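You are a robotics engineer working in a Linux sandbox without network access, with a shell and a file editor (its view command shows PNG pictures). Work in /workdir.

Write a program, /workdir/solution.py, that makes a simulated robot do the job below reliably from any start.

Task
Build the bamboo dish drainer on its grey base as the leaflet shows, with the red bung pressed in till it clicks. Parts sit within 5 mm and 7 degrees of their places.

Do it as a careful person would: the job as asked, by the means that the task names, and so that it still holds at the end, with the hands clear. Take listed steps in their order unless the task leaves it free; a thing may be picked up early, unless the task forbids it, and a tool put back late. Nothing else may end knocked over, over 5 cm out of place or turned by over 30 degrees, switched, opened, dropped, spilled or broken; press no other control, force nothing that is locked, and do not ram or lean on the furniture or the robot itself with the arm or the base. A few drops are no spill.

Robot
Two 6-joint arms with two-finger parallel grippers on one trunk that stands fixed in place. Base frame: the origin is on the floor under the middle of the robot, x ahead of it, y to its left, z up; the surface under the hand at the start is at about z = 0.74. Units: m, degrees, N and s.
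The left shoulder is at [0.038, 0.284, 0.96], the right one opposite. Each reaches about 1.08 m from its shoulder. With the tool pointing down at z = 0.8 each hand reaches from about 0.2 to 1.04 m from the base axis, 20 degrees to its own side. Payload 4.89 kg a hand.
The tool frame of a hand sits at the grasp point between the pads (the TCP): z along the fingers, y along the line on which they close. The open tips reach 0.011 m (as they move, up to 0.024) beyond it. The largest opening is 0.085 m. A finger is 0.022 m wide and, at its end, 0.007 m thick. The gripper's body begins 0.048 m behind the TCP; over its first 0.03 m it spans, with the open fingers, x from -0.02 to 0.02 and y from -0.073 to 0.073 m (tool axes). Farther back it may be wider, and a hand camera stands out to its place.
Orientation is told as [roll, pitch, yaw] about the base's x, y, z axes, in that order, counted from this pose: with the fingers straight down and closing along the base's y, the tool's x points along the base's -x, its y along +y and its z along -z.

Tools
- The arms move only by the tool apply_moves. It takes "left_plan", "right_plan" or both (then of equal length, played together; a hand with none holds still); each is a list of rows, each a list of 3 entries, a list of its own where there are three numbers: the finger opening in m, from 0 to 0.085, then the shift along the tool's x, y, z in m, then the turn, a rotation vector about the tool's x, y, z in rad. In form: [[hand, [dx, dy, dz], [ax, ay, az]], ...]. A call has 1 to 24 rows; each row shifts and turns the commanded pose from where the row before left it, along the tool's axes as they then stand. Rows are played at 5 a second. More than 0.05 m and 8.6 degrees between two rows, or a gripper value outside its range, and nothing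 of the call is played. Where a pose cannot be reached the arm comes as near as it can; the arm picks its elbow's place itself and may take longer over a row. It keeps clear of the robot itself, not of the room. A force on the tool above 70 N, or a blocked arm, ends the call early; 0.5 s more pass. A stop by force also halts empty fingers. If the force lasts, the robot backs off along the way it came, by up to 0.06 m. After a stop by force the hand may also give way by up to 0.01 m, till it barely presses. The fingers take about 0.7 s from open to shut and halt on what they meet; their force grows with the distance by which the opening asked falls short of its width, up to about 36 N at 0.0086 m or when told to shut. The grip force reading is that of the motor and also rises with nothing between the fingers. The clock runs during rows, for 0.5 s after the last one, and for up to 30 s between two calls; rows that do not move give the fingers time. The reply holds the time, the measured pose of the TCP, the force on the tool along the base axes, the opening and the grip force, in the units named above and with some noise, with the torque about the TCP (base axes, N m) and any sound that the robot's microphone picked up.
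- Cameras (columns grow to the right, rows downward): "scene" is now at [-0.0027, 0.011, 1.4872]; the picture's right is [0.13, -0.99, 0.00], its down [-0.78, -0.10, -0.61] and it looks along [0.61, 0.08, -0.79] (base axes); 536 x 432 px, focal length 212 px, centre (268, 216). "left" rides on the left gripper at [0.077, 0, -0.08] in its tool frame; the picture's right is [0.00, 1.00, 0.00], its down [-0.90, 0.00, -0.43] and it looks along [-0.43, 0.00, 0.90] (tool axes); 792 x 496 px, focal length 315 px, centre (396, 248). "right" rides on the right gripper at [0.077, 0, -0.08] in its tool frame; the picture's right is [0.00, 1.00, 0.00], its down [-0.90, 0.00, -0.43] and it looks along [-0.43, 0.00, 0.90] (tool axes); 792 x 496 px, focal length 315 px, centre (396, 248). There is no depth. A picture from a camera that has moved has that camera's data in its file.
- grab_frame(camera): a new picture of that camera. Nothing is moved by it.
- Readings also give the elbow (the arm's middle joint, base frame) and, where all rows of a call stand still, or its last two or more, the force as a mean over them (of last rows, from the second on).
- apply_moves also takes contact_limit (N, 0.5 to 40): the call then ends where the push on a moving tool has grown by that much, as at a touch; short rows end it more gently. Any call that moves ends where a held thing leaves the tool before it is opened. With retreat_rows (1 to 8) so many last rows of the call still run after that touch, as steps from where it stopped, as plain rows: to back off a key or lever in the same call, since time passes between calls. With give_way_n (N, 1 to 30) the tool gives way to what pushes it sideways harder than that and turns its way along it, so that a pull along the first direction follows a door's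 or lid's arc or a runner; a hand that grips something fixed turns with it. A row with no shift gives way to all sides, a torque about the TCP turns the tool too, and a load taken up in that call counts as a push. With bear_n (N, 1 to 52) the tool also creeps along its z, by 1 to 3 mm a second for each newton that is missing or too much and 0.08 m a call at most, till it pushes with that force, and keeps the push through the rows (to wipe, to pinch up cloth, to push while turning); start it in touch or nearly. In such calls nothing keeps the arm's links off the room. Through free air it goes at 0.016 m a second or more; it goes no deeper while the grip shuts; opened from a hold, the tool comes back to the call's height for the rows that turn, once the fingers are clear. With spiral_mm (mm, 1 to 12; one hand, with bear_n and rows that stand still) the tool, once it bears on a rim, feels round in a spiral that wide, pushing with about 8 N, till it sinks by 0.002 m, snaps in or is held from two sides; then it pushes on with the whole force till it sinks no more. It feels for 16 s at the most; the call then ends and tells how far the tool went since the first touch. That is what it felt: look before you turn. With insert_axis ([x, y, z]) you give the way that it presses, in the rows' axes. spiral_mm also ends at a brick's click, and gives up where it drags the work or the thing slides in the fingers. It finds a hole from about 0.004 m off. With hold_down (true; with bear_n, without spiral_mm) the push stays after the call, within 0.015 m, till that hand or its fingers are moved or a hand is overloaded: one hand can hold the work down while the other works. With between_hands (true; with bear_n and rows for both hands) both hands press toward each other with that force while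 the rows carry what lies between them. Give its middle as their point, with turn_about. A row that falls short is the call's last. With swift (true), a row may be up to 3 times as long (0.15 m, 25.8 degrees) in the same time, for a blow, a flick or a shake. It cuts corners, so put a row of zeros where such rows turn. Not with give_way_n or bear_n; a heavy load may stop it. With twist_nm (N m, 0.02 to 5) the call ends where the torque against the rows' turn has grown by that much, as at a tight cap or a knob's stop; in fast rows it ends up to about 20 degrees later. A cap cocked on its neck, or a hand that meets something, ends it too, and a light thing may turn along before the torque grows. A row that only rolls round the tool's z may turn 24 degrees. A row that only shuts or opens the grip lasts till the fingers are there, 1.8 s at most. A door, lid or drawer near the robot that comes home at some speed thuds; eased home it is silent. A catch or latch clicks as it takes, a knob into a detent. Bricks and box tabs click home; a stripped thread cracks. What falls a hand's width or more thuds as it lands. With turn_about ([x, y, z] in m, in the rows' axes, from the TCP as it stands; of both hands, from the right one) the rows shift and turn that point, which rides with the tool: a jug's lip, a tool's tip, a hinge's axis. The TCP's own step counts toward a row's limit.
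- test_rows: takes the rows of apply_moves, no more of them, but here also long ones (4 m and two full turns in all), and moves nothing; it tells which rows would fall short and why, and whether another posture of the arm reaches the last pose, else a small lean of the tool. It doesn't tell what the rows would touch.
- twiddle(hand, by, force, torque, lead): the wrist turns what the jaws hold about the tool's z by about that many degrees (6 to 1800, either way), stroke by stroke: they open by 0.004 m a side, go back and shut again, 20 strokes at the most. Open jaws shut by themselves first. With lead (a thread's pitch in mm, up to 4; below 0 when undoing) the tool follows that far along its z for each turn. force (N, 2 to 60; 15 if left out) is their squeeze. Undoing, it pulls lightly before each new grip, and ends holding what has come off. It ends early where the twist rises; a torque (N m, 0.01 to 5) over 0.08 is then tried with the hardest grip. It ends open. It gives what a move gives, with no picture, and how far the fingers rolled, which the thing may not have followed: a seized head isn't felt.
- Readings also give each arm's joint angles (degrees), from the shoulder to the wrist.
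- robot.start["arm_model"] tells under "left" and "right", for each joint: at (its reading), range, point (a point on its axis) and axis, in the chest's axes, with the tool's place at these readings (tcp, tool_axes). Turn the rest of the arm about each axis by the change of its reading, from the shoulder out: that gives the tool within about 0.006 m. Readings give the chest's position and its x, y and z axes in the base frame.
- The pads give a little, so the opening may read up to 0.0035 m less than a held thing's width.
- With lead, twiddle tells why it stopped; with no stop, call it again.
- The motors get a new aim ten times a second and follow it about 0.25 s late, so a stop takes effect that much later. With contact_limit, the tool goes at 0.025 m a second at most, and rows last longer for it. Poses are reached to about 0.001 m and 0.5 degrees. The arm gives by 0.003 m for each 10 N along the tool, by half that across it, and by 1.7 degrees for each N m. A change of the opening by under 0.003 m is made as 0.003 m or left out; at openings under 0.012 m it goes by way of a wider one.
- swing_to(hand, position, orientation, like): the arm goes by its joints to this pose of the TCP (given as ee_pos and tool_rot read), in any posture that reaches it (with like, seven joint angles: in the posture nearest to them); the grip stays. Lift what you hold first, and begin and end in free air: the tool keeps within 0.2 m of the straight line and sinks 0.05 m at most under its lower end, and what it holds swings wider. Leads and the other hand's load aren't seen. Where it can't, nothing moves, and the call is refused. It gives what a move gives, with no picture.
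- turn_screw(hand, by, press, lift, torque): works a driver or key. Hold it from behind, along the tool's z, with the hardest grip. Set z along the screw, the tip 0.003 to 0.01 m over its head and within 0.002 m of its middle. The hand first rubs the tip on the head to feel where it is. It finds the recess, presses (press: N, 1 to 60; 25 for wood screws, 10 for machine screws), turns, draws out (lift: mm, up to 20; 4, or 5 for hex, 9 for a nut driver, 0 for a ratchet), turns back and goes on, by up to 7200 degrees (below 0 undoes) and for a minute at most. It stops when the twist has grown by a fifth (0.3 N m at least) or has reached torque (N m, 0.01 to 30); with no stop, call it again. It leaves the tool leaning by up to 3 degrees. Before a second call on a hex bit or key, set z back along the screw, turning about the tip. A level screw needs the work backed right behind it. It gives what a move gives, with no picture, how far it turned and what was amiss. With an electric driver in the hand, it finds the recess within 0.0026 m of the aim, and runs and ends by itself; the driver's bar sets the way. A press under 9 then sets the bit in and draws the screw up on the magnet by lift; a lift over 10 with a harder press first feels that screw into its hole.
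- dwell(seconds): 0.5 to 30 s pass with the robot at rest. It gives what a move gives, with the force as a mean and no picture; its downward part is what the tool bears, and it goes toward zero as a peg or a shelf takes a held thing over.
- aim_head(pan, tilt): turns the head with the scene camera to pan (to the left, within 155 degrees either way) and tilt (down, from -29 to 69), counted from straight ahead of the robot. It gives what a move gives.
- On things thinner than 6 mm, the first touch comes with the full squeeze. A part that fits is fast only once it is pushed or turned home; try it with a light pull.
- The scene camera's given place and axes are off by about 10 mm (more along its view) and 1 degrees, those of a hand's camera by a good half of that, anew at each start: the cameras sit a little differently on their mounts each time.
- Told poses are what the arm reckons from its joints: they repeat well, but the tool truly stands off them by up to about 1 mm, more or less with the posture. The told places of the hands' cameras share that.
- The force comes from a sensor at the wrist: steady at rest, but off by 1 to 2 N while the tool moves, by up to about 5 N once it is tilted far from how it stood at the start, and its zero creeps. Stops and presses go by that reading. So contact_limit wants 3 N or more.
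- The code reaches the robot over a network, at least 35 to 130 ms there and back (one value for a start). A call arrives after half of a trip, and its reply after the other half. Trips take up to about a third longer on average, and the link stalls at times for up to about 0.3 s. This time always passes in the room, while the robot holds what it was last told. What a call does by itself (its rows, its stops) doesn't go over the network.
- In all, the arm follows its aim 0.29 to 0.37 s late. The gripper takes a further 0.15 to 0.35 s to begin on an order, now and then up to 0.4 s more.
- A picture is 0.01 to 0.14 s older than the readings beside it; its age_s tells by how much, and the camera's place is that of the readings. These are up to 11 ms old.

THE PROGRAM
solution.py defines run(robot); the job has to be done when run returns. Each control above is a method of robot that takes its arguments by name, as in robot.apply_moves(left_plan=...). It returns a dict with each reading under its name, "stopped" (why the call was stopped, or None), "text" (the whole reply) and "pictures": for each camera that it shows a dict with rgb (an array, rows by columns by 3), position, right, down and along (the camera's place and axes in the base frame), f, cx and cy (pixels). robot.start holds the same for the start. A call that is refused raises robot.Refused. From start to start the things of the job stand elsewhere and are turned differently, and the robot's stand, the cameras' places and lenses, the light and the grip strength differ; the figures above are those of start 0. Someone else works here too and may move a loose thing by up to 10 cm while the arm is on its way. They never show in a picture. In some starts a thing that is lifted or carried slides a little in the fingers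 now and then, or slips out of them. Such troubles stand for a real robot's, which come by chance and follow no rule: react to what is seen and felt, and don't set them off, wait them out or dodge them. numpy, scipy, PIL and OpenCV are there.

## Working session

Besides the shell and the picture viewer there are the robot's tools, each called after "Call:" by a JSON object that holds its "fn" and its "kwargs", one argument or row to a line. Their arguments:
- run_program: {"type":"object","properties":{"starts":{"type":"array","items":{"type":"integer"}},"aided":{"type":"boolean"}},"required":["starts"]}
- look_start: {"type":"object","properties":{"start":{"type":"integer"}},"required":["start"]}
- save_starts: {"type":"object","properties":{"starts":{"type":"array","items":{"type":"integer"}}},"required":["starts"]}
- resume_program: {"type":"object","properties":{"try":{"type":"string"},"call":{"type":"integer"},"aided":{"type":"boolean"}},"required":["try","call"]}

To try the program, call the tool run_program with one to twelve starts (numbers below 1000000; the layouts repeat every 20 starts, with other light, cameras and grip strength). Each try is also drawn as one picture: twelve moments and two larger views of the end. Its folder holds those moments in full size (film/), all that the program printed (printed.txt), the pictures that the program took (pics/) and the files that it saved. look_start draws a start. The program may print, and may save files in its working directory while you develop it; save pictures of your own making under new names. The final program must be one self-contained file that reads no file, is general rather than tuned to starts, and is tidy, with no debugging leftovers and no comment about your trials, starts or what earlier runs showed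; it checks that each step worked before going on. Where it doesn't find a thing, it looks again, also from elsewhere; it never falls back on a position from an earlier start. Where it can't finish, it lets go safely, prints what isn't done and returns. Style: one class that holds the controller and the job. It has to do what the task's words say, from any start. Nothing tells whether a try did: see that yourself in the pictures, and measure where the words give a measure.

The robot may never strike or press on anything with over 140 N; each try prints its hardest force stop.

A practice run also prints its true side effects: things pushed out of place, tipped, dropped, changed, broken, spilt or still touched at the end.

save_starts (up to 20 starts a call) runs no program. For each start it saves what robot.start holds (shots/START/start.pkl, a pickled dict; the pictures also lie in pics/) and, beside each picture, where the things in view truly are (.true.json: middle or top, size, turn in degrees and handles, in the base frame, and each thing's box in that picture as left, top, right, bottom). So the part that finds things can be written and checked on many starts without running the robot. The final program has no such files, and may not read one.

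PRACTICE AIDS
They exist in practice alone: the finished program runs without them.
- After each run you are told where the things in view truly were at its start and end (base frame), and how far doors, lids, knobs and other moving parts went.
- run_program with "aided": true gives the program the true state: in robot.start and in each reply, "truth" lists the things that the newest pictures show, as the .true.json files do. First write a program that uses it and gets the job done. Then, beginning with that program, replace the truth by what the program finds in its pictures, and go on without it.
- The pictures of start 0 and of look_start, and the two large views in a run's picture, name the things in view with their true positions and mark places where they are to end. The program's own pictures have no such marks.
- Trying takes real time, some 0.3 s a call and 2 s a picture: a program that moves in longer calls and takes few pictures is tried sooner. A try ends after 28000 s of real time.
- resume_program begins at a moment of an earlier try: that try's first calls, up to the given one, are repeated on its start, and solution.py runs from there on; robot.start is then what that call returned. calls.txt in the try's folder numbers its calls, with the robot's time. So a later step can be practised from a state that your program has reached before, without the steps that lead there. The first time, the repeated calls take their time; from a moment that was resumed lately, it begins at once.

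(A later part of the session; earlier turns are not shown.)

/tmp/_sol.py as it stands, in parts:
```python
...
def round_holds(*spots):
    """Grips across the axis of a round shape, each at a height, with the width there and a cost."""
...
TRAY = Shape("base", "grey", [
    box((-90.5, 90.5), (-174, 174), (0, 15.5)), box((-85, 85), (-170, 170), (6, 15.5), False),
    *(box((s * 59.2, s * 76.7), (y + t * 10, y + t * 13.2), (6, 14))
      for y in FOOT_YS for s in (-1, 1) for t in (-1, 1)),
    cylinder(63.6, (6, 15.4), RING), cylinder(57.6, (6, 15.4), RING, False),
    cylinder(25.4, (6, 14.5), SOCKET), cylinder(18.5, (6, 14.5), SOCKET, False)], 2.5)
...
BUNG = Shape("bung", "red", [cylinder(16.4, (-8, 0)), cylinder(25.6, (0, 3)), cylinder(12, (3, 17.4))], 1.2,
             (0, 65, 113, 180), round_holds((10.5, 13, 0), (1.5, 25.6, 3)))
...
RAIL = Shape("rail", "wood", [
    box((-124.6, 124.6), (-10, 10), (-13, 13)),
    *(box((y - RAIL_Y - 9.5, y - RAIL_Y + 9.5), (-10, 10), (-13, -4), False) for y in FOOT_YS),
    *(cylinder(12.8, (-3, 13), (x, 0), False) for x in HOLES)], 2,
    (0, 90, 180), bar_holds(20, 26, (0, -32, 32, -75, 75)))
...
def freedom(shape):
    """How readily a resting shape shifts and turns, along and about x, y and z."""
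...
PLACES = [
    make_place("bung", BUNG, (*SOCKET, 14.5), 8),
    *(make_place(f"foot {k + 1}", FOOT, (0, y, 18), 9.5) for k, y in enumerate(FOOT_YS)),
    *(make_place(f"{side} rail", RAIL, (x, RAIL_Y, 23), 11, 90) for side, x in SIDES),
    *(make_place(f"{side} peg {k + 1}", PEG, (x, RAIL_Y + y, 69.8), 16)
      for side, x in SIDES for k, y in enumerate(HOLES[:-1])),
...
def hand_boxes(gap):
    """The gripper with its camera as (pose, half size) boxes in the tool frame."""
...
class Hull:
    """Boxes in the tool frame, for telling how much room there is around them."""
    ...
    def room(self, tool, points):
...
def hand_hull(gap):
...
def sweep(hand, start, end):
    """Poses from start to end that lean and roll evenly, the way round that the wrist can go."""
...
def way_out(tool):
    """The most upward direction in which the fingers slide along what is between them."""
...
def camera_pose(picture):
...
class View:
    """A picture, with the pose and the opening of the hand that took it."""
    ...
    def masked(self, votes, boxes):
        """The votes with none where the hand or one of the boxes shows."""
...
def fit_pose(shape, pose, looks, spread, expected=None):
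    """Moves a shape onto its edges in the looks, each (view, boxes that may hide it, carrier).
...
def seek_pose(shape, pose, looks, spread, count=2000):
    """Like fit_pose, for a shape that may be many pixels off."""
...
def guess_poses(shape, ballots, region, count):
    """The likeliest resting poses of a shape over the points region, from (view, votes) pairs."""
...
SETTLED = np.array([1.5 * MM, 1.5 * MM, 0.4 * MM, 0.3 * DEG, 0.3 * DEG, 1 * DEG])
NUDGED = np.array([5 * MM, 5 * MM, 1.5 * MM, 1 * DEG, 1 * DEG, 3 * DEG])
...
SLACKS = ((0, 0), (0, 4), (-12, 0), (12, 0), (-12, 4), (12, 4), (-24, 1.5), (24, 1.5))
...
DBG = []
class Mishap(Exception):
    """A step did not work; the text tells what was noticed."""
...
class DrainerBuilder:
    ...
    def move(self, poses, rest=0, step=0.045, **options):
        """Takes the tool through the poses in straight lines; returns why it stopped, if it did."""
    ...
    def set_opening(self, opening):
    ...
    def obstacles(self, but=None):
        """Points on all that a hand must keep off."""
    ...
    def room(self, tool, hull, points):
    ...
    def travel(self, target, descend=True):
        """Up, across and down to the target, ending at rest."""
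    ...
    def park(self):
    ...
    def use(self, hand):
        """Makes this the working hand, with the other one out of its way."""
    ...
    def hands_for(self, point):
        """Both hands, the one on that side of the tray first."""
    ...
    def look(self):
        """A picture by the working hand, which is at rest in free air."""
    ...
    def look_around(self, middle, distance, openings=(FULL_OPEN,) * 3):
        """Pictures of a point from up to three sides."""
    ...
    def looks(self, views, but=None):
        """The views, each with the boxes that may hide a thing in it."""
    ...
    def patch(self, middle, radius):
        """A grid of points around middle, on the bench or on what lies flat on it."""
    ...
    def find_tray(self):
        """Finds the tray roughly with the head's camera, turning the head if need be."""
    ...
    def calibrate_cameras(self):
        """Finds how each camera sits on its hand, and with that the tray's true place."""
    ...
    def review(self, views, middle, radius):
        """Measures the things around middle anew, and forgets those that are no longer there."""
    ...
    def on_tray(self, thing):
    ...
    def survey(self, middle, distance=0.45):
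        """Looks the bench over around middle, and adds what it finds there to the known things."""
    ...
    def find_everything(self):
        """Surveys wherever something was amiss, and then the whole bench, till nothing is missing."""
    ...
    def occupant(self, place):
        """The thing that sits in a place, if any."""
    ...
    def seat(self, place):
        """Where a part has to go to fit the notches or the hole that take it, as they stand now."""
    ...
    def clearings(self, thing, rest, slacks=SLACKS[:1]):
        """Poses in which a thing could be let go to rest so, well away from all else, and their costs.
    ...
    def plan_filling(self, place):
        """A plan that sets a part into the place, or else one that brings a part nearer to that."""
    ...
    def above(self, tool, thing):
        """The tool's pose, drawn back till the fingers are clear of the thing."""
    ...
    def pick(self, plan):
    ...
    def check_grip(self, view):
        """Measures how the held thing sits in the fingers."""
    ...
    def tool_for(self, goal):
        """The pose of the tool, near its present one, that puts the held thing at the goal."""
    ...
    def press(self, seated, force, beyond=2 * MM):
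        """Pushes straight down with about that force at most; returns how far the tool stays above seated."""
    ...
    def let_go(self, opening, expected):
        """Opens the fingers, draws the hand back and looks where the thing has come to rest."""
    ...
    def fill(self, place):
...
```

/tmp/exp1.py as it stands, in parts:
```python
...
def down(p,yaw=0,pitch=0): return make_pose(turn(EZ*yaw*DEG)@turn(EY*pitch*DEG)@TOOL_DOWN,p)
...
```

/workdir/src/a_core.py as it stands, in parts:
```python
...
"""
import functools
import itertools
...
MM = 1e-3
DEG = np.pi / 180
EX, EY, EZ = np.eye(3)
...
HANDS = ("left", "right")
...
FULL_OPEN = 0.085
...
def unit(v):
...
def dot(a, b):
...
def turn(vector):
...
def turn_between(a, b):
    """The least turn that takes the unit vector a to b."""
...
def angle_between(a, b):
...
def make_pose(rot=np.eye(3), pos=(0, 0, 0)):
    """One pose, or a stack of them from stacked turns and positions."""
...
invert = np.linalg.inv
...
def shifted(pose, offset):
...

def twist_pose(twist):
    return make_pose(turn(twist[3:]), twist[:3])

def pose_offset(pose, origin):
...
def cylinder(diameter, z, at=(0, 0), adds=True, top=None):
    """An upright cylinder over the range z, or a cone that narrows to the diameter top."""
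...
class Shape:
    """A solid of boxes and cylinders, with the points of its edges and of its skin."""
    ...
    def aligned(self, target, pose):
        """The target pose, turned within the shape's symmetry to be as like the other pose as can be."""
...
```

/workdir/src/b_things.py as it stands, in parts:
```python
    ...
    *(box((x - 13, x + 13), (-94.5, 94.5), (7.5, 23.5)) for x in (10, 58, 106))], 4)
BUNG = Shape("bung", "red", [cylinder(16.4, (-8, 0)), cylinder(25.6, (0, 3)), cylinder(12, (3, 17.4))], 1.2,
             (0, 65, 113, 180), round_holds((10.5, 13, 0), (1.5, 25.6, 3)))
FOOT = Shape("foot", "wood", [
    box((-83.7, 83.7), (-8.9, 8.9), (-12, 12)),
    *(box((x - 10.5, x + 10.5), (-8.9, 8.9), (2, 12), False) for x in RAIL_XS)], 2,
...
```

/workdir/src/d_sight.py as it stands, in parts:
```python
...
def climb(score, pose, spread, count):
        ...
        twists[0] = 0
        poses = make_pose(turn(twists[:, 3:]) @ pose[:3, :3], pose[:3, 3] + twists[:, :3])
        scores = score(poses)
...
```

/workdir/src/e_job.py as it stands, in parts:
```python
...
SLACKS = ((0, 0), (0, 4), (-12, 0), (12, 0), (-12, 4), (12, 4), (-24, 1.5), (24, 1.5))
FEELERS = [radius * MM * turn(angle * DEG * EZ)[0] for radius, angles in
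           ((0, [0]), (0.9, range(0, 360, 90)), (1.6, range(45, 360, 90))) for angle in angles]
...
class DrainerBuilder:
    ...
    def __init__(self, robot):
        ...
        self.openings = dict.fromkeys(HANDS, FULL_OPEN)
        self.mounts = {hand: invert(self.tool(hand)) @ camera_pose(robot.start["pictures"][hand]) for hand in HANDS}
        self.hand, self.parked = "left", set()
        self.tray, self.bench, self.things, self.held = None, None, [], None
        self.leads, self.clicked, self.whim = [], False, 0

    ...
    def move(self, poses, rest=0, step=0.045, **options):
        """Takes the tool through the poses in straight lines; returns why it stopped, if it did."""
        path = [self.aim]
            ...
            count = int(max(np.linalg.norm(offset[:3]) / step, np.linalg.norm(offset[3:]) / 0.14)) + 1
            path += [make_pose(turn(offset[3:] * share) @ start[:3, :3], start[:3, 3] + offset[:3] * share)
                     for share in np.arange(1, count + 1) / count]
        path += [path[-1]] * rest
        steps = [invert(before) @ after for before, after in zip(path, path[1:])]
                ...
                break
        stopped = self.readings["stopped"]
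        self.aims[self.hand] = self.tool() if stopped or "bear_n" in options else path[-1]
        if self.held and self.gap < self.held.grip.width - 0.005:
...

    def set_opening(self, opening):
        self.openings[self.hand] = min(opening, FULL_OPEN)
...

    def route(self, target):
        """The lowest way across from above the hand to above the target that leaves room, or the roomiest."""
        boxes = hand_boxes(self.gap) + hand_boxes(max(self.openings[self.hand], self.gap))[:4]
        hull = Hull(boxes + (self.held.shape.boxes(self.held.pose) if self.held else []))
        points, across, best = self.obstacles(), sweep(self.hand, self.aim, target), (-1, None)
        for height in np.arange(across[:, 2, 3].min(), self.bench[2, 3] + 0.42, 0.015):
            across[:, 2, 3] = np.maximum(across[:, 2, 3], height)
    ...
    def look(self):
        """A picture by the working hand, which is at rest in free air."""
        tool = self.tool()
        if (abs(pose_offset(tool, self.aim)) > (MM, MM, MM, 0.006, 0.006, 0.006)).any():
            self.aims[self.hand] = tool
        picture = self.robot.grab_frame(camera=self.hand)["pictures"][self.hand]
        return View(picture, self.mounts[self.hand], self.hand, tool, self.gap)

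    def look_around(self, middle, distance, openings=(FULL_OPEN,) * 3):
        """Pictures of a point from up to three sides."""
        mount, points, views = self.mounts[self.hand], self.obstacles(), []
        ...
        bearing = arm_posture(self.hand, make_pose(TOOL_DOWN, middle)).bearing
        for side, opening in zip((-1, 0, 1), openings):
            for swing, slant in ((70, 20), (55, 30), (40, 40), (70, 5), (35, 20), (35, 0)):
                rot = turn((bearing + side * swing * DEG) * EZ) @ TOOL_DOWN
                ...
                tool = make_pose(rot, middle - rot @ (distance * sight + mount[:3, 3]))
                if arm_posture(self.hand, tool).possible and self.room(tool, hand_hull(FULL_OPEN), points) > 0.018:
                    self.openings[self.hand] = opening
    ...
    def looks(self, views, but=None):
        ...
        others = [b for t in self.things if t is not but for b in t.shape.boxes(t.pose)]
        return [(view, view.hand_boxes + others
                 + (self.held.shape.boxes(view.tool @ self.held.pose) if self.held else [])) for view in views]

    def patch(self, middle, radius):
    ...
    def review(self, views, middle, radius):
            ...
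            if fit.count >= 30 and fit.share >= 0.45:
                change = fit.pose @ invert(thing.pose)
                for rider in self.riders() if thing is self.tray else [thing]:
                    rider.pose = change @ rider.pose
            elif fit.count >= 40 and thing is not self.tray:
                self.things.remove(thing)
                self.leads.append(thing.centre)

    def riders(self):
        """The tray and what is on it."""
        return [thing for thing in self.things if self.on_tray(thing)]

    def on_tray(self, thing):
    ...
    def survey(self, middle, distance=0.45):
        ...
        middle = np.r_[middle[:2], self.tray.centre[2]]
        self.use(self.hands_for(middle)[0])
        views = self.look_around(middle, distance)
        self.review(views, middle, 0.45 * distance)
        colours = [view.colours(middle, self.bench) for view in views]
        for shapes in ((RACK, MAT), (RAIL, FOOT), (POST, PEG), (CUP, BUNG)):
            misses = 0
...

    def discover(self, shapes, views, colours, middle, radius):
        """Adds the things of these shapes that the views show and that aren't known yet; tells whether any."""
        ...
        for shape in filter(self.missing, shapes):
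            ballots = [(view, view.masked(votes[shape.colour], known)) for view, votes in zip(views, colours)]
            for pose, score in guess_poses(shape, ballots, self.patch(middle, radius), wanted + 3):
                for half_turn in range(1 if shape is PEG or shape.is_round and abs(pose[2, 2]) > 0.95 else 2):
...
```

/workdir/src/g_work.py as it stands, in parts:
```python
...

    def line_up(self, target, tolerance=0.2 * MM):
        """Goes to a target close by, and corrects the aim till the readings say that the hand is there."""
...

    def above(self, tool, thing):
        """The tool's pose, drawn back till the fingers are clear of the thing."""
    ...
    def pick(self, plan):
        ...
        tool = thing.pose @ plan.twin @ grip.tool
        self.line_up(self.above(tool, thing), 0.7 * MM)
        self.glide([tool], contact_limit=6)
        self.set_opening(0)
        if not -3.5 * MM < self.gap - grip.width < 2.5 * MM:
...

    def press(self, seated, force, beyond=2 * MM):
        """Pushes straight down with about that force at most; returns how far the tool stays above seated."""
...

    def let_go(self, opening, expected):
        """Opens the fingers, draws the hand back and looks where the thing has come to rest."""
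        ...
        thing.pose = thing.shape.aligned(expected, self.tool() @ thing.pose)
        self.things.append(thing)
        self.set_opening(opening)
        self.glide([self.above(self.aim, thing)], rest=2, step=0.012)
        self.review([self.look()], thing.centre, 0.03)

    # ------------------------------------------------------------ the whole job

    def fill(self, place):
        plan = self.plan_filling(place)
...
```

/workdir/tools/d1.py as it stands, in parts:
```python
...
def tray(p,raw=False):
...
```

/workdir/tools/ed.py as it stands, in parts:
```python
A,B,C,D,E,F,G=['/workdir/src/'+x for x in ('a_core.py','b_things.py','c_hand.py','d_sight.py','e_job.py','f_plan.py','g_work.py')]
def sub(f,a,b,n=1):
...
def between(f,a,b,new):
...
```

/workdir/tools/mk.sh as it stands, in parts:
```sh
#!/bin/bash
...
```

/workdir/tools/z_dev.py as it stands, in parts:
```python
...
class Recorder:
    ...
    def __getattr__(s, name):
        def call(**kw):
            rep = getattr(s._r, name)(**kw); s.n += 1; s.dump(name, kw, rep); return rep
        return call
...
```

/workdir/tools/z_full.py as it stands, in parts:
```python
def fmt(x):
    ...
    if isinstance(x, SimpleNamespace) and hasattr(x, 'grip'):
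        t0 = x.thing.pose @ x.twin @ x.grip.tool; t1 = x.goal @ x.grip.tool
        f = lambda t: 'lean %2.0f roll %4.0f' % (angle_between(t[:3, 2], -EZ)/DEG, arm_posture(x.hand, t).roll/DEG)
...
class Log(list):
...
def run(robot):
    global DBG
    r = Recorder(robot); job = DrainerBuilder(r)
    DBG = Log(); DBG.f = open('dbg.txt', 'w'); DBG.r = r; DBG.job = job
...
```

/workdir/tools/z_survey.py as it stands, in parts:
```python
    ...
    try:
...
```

```bash
cd /workdir; python3 - <<'EOF'
exec(open('tools/ed.py').read())
between(B,'BUNG = Shape(','FOOT = Shape','''BUNG = Shape("bung", "red", [
    cylinder(16.4, (-8, 0)), cylinder(25.7, (0, 3.2)), cylinder(13.4, (3.2, 16.9)),
    cylinder(13.4, (16.9, 18.2), top=11.1)], 1.2, (0, 65, 113, 180), round_holds((10.5, 13.6, 0), (1.5, 25.7, 3)))
''')
between(E,'FEELERS =','\n\nDBG','''REACHED = np.repeat([3.5 * MM, 1.5 * DEG], 3)
TRUST = np.repeat([0.3, 0.12], 3)
''')
sub(E,'''        self.mounts = {hand: invert(self.tool(hand)) @ camera_pose(robot.start["pictures"][hand]) for hand in HANDS}
''','''        self.told = {hand: invert(self.tool(hand)) @ camera_pose(robot.start["pictures"][hand]) for hand in HANDS}
        self.mounts = {hand: mount.copy() for hand, mount in self.told.items()}
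''')
sub(E,'self.leads, self.clicked, self.whim = [], False, 0','self.leads, self.whim = [], 0')
between(E,'        stopped = self.readings["stopped"]\n','    def set_opening','''        stopped, tool, aim = self.readings["stopped"], self.tool(), path[-1]
        if stopped:
            way = unit(aim[:3, 3] - path[-2][:3, 3])
            aim = shifted(aim, way * (way @ (tool - aim)[:3, 3]))
        error = pose_offset(tool, aim)
        reached = (abs(error) < REACHED).all()
        self.aims[self.hand] = nudged(aim, TRUST * error) if reached else tool
        DBG.append(("err", error)) if not reached else 0
        if self.held and self.gap < self.held.grip.width - 0.005:
            name, self.held = self.held.shape.name, None
            self.leads.append(tool[:3, 3])
            raise Mishap(f"the {name} has left the fingers")
        return stopped or (None if reached else "the arm has fallen short of its aim")

    def glide(self, poses, **options):
        """A move that nothing should stop."""
        stopped = self.move(poses, **options)
        if stopped:
            self.leads.append(self.tool()[:3, 3])
            raise Mishap(stopped)

''')
sub(E,'''            path += [make_pose(turn(offset[3:] * share) @ start[:3, :3], start[:3, 3] + offset[:3] * share)
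                     for share in np.arange(1, count + 1) / count]
''','''            path += [nudged(start, offset * share) for share in np.arange(1, count + 1) / count]
''')
sub(E,'''        """Takes the tool through the poses in straight lines; returns why it stopped, if it did."""''','''        """Takes the tool through the poses in straight lines; returns why it didn't get there, if so.

        Rows count from the commanded pose, which is reckoned along and drawn gently to the readings.
        """''')
sub(A,'def twist_pose(twist):','''def nudged(pose, offset):
    """The pose, shifted and turned in place along and about the outer axes."""
    return make_pose(turn(offset[..., 3:]) @ pose[:3, :3], pose[:3, 3] + offset[..., :3])


def twist_pose(twist):''')
sub(D,'poses = make_pose(turn(twists[:, 3:]) @ pose[:3, :3], pose[:3, 3] + twists[:, :3])','poses = nudged(pose, twists)')
sub(E,'''    def route(self, target):
        """The lowest way across from above the hand to above the target that leaves room, or the roomiest."""
        boxes = hand_boxes(self.gap) + hand_boxes(max(self.openings[self.hand], self.gap))[:4]
        hull = Hull(boxes + (self.held.shape.boxes(self.held.pose) if self.held else []))
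        points, across, best = self.obstacles(), sweep(self.hand, self.aim, target), (-1, None)
''','''    def hull(self, opening):
        """The hand on its way to an opening, with what it holds."""
        boxes = hand_boxes(self.gap) + hand_boxes(max(opening, self.gap))
        return Hull(boxes + self.load(np.eye(4)))

    def load(self, tool):
        """Boxes around the held thing."""
        return self.held.shape.boxes(tool @ self.held.pose) if self.held else []

    def route(self, target):
        """The lowest way across from above the hand to above the target that leaves room, or the roomiest."""
        hull, points = self.hull(self.openings[self.hand]), self.obstacles()
        across, best = sweep(self.hand, self.aim, target), (-1, None)
''')
between(E,'        tool = self.tool()\n        if (abs(pose_offset(tool, self.aim))','    def look_around','''        picture = self.robot.grab_frame(camera=self.hand)["pictures"][self.hand]
        tool = camera_pose(picture) @ invert(self.told[self.hand])
        return View(picture, self.mounts[self.hand], self.hand, tool, self.gap)

''')
sub(E,'''        for side, opening in zip((-1, 0, 1), openings):
''','''        for side, opening in zip((-1, 0, 1), (0, 0, 0) if self.held else openings):
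''')
sub(E,'self.room(tool, hand_hull(FULL_OPEN), points) > 0.018','self.room(tool, self.hull(opening), points) > 0.018')
sub(E,'''        return [(view, view.hand_boxes + others
                 + (self.held.shape.boxes(view.tool @ self.held.pose) if self.held else [])) for view in views]
''','''        return [(view, view.hand_boxes + others + self.load(view.tool)) for view in views]
''')
sub(E,'''        self.use(self.hands_for(middle)[0])
        views = self.look_around(middle, distance)
        self.review(views, middle, 0.45 * distance)
        colours = [view.colours(middle, self.bench) for view in views]
''','''        self.use(self.hand if self.held else self.hands_for(middle)[0])
        views = self.look_around(middle, distance)
        colours = [view.colours(middle, self.bench) for view in views]
        self.follow_tray(views, colours)
        self.review(views, middle, 0.45 * distance)
''')
sub(E,'''    def discover(self, shapes,''','''    def follow_tray(self, views, colours):
        """Finds the tray anew if the views don't show it where it was."""
        fit = fit_pose(TRAY, self.tray.pose, self.looks(views, self.tray), SETTLED * freedom(TRAY))
        if fit.count < 300 or fit.share > 0.5:
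            return
        ballots = [(view, view.masked(votes["grey"], [])) for view, votes in zip(views, colours)]
        region = self.patch(self.tray.centre, 0.15) * (1, 1, 0) + self.bench[2, 3] * EZ
        for pose, _ in guess_poses(TRAY, ballots, region, 2):
            found = seek_pose(TRAY, TRAY.aligned(pose, self.tray.pose), [(view, view.hand_boxes) for view in views],
                              NUDGED * freedom(TRAY), 6000)
            DBG.append(("follow", fit.share, found.share, found.count, pose_offset(found.pose, self.tray.pose)))
            if found.share > max(0.4, fit.share + 0.1):
                return self.relocate(self.tray, found.pose)

    def discover(self, shapes,''')
sub(E,'''                change = fit.pose @ invert(thing.pose)
                for rider in self.riders() if thing is self.tray else [thing]:
                    rider.pose = change @ rider.pose
            elif fit.count >= 40 and thing is not self.tray:
                self.things.remove(thing)
                self.leads.append(thing.centre)

    def riders(self):
        """The tray and what is on it."""
        return [thing for thing in self.things if self.on_tray(thing)]
''','''                self.relocate(thing, fit.pose)
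            elif fit.count >= 40 and thing is not self.tray:
                self.things.remove(thing)
                self.leads.append(thing.centre)
            elif fit.count >= 150 and fit.share < 0.3:
                self.leads.append(thing.centre)

    def relocate(self, thing, pose):
        """Gives a thing a new pose; what is on the tray goes with the tray."""
        change = pose @ invert(thing.pose)
        for rider in list(filter(self.on_tray, self.things)) if thing is self.tray else [thing]:
            rider.pose = change @ rider.pose
''')
sub(E,'''            ballots = [(view, view.masked(votes[shape.colour], known)) for view, votes in zip(views, colours)]
''','''            ballots = [(view, view.masked(votes[shape.colour], known + self.load(view.tool)))
                       for view, votes in zip(views, colours)]
            fits += [(shape, fit_pose(shape, self.tray.pose @ place.pose, looks, SETTLED))
                     for place in self.open_places() if place.shape is shape]
''')

between(G,'    def line_up(','    def above','')
sub(G,'''        self.line_up(self.above(tool, thing), 0.7 * MM)
        self.glide([tool], contact_limit=6)
''','''        self.glide([self.above(tool, thing), tool], contact_limit=6)
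''')
between(G,'    def press(self','    def let_go','''    def press(self, seated, force, way=(), beyond=2 * MM):
        """Follows the way, then pushes straight down with about that force at most.

        Returns how far the tool stays above the pose seated.
        """
        start = way[-1] if way else self.aim
        drop = start[2, 3] - seated[2, 3] + beyond
        stroke = [shifted(start, -share ** 1.5 * drop * EZ) for share in np.arange(1, 13) / 12]
        self.move([*way, *stroke], contact_limit=force)
        DBG.append(("press", force, pose_offset(self.tool(), seated), self.readings[self.hand + "_force"], self.readings.get("heard", ""), self.readings["stopped"]))
        return self.tool()[2, 3] - seated[2, 3]

    def tap_in(self, place, chances, doubt):
        """Taps the held part down where the way in is likeliest, till it sinks home; tells whether it did.

        chances, one for each of OFFSETS, are lowered around each miss. The rim may be higher than thought by doubt.
        """
        seated = self.tool_for(self.seat(place))
        for _ in range(5):
            offset = OFFSETS[(CATCH @ chances).argmax()]
            start = shifted(seated, offset + (place.depth + 2.5 * MM + doubt) * EZ)
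            level = shifted(self.aim, max(start[2, 3] - self.aim[2, 3], 0) * EZ)
            height = self.press(seated, 7, [level, shifted(start, (level - start)[2, 3] * EZ), start, start])
            if place.shape is BUNG and height < place.depth - 0.3 * MM + doubt:
                height = self.press(seated, 32, beyond=0.011)
            elif HOME < height < place.depth + MM:
                height = self.press(seated, 10, beyond=3 * MM)
            if self.readings.get("heard") == "snap" or height < (0 if place.shape is BUNG else HOME):
                return True
            miss = (OFFSETS - (self.tool() - seated)[:3, 3])[:, :2]
            chances *= 1 - 0.8 * np.exp(-dot(miss, miss) / (0.6 * MM) ** 2)
        self.glide([shifted(self.aim, (place.depth + 0.008 - height) * EZ)], rest=2, step=0.005)
        return False

    def line_up(self, place):
        """Measures the held part and its seat, and again from over the seat if that is further off than thought."""
        for _ in range(3):
            view = self.look()
            self.check_grip(view)
            self.review([view], self.seat(place)[:3, 3], 0.11 if place.shape is RAIL else 0.03)
            if self.leads:
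                raise Mishap(f"things have moved around the place of the {place.name}")
            seated = self.tool_for(self.seat(place))
            offset = pose_offset(seated, view.tool)
            if np.linalg.norm(offset[:2]) < 3 * MM and np.linalg.norm(offset[3:]) < 2 * DEG:
                return
            self.glide([shifted(seated, max(-offset[2], place.depth + 0.015) * EZ)], rest=2, step=0.01)

    def set_in(self, plan):
        place = plan.place
        self.travel(shifted(plan.goal @ invert(self.held.pose), (place.depth + 0.022) * EZ))
        chances = 1 / (1 + dot(OFFSETS, OFFSETS) / (1.3 * MM) ** 2) ** 2
        for attempt in range(4):
            self.line_up(place)
            if self.tap_in(place, chances, attempt * 0.7 * MM):
                self.let_go(plan.openings[1], self.seat(place))
                if not self.occupant(place):
                    raise Mishap(f"the {place.name} doesn't sit in its place")
                return
        raise Mishap(f"the {place.name} doesn't go in")

    def set_down(self, plan):
        """Puts the held thing down at a clearing."""
        self.travel(shifted(plan.goal @ invert(self.held.pose), 0.025 * EZ))
        self.check_grip(self.look())
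        tool = self.tool_for(plan.goal)
        self.press(tool, 3, [shifted(tool, 0.006 * EZ)], MM)
        upright = angle_between(plan.goal[:3, 2], EZ) < 30 * DEG
        self.let_go(plan.openings[1], make_pose(turn_between(plan.goal[:3, 2], EZ) @ plan.goal[:3, :3], plan.goal[:3, 3])
                    if upright else plan.goal)

''')
sub(G,'''        self.things.append(thing)
        self.set_opening(opening)
''','''        self.things.append(thing)
        if self.aim[2, 3] < self.tool()[2, 3] - 2 * MM:
            self.move([self.tool()])
        self.set_opening(opening)
''')
between(G,'    def fill(self',None,'''    def fill(self, place, anew):
        """Takes one step toward filling a place. A held thing is put down if it isn't for there, or if anew."""
        if self.held:
            plan = self.plan_riddance(None if anew else place)
        else:
            plan = self.plan_filling(place)
        DBG.append(("plan", plan))
        if not self.held:
            self.pick(plan)
        (self.set_in if plan.place else self.set_down)(plan)

    def back_off(self):
        """Draws the hand back from where something went amiss."""
        with contextlib.suppress(Mishap):
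            self.move([shifted(self.aim, 0.05 * way_out(self.aim))], rest=2, step=0.012)
        if self.held:
            self.check_grip(self.look())

    def open_places(self):
        return [place for place in PLACES if not self.occupant(place)]

    def build(self):
        self.find_tray()
        self.calibrate_cameras()
        tries, troubled, inspected = dict.fromkeys([place.name for place in PLACES], 0), True, False
        troubles = 0
        while not (inspected and not self.open_places()) and troubles < 8:
            try:
                if troubled or self.leads:
                    self.find_everything()
                    troubled = False
                if not self.open_places():
                    self.survey(self.tray.centre, 0.4)
                    inspected = True
                    continue
                place, inspected = self.open_places()[0], False
                tries[place.name] += 1
                if tries[place.name] > 7:
                    break
                self.whim = tries[place.name] - 1
                self.fill(place, anew=tries[place.name] % 3 == 0)
            except Mishap as mishap:
                print("Trouble:", mishap)
                DBG.append(("TROUBLE", str(mishap)))
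                troubled, troubles = True, troubles + 1
                self.back_off()
        self.use(self.hand)
        self.park()
        print("Not done:", [place.name for place in self.open_places()])
''')
open(F,'a').write('''
    def plan_riddance(self, place):
        """A plan that sets the held thing into the place, or else one that puts it down."""
        held = self.held
        grip = SimpleNamespace(tool=invert(held.pose), width=held.grip.width, cost=0)
        if place and place.shape is held.shape and held.grip.firm:
            plan = self.plan(self.hand, held, self.seat(place) @ held.shape.twins, [grip])
            if plan:
                plan.place = place
                return plan
        for rest in held.shape.rests:
            goals, costs = self.clearings(held, rest, SLACKS[:2])
            plan = self.plan(self.hand, held, goals, [grip], costs)
            if plan:
                plan.place = None
                return plan
        raise Mishap(f"there is nowhere to put the {held.shape.name}")
''')
sub(E,'TRUST = np.repeat([0.3, 0.12], 3)\n','''TRUST = np.repeat([0.3, 0.12], 3)
HOME = 2.2 * MM
OFFSETS = np.mgrid[-3:3:25j, -3:3:25j, 0:1].reshape(3, -1).T * MM
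CATCH = np.exp(-np.square(OFFSETS - OFFSETS[:, None]).sum(2) / (0.75 * MM) ** 2)
''')
sub(A,'import functools','import contextlib\nimport functools')
EOF
sed -i "s/t0 = x.thing.pose @ x.twin @ x.grip.tool/t0 = x.thing.pose @ x.twin @ x.grip.tool if x.thing is not DBG.job.held else DBG.job.aim/" tools/z_full.py
cat >> tools/z_dev.py <<'EOF'
def snapshot(job):
    return dict(things=[(t.shape.name, t.pose.copy()) for t in job.things], held=(job.held.shape.name, job.held.pose.copy()) if job.held else None,
                mounts={h: m.copy() for h, m in job.mounts.items()}, told=job.told, bench=job.bench, hand=job.hand)
EOF
sed -i "s/rep = getattr(s._r, name)(\*\*kw); s.n += 1; s.dump(name, kw, rep); return rep/rep = getattr(s._r, name)(**kw); s.n += 1; s.dump(name, kw, dict(rep, snap=snapshot(s.job)) if name == 'grab_frame' else rep); return rep/" tools/z_dev.py
sed -i "s/r = Recorder(robot); job = DrainerBuilder(r)/r = Recorder(robot); r.job = job = DrainerBuilder(r)/" tools/z_full.py tools/z_survey.py
tools/mk.sh tools/z_dev.py tools/z_full.py; cd /workdir; (OMP_NUM_THREADS=1 python3 tools/t_survey.py 0 > /tmp/s0.txt 2>&1 &  OMP_NUM_THREADS=1 python3 tools/t_survey.py 1 > /tmp/s1.txt 2>&1; wait; cat /tmp/s0.txt /tmp/s1.txt)
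```

```text
1525 solution.py
0 25 {} maxerr [0.28 0.74 0.87] {'mat': 0.91, 'rail': 0.97, 'foot': 0.97, 'rack': 0.82, 'post': 0.95, 'peg': 0.95, 'cup': 0.85, 'bung': 0.77}
     bung 0.77 554 [-197.22 -428.72   12.07] [-0.91 -0.04 -0.4 ] right
2 26 {} maxerr [0.57 0.57 1.1 ] {'mat': 0.87, 'rail': 0.95, 'foot': 0.96, 'rack': 0.88, 'peg': 0.95, 'post': 0.94, 'bung': 0.87, 'cup': 0.9}
4 24 {} maxerr [1.12 0.55 0.74] {'mat': 0.89, 'rail': 0.97, 'foot': 0.98, 'rack': 0.81, 'peg': 0.92, 'post': 0.94, 'cup': 0.82, 'bung': 0.88}
12 25 {} maxerr [1.26 1.2  0.91] {'mat': 0.83, 'rail': 0.96, 'foot': 0.98, 'rack': 0.76, 'post': 0.96, 'peg': 0.9, 'cup': 0.83, 'bung': 0.73}
     bung 0.73 567 [  87.89 -460.73   10.83] [-0.05 -0.93 -0.36] right
16 29 {'rack': 1} maxerr [0.84 0.66 1.62] {'mat': 0.9, 'rail': 0.95, 'foot': 0.98, 'post': 0.88, 'peg': 0.84, 'cup': 0.84, 'bung': 0.89}
3 25 {} maxerr [0.93 0.64 0.58] {'mat': 0.73, 'rail': 0.95, 'foot': 0.95, 'rack': 0.82, 'peg': 0.95, 'post': 0.97, 'cup': 0.87, 'bung': 0.86}
7 23 {} maxerr [1.   1.13 0.83] {'mat': 0.9, 'rail': 0.94, 'foot': 0.94, 'rack': 0.82, 'post': 0.99, 'peg': 0.94, 'cup': 0.92, 'bung': 0.93}
15 23 {} maxerr [1.23 0.72 1.39] {'mat': 0.85, 'rail': 0.96, 'foot': 0.96, 'rack': 0.87, 'post': 0.98, 'peg': 0.93, 'cup': 0.89, 'bung': 0.94}
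17 27 {} maxerr [0.44 1.04 1.  ] {'mat': 0.92, 'rail': 0.97, 'foot': 0.98, 'rack': 0.85, 'peg': 0.93, 'post': 0.97, 'bung': 0.85, 'cup': 0.74}
     cup 0.74 766 [-183.73 -368.93   52.71] [-0.29 -0.    0.96] right
19 26 {} maxerr [0.87 0.52 0.76] {'mat': 0.9, 'rail': 0.99, 'foot': 0.98, 'rack': 0.84, 'post': 0.96, 'peg': 0.96, 'cup': 0.9, 'bung': 0.89}
```

```bash
cd /workdir; ls; ls src tools runs | head -120; wc -l src/*.py solution.py
```

```text
pics
runs
shots
solution.py
src
start0
tools
v
runs:
002_start1
003_start0
004_start0
005_start0
006_start0
007_start0
007_start3
008_start1
008_start12
008_start15
008_start16
008_start17
008_start18
008_start19
008_start2
008_start4
008_start7
009_start19
009_start2
009_start4

src:
a_core.py
b_things.py
c_hand.py
d_sight.py
e_job.py
f_plan.py
g_work.py

tools:
a_core_old.py
ba.py
ba2.py
base.py
calls.py
cams.py
d1.py
d2.py
dbg.sh
dims.py
ed.py
exp1.py
lib.py
m1.py
m2.py
m3.py
m4.py
meas.py
mk.sh
pk2png.py
pp.py
rv.py
sheet.py
t_plan.py
t_survey.py
z_dev.py
z_full.py
z_survey.py
zoom.py
   265 src/a_core.py
    84 src/b_things.py
   149 src/c_hand.py
   268 src/d_sight.py
   375 src/e_job.py
   166 src/f_plan.py
   176 src/g_work.py
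  1525 solution.py
  3008 total
```

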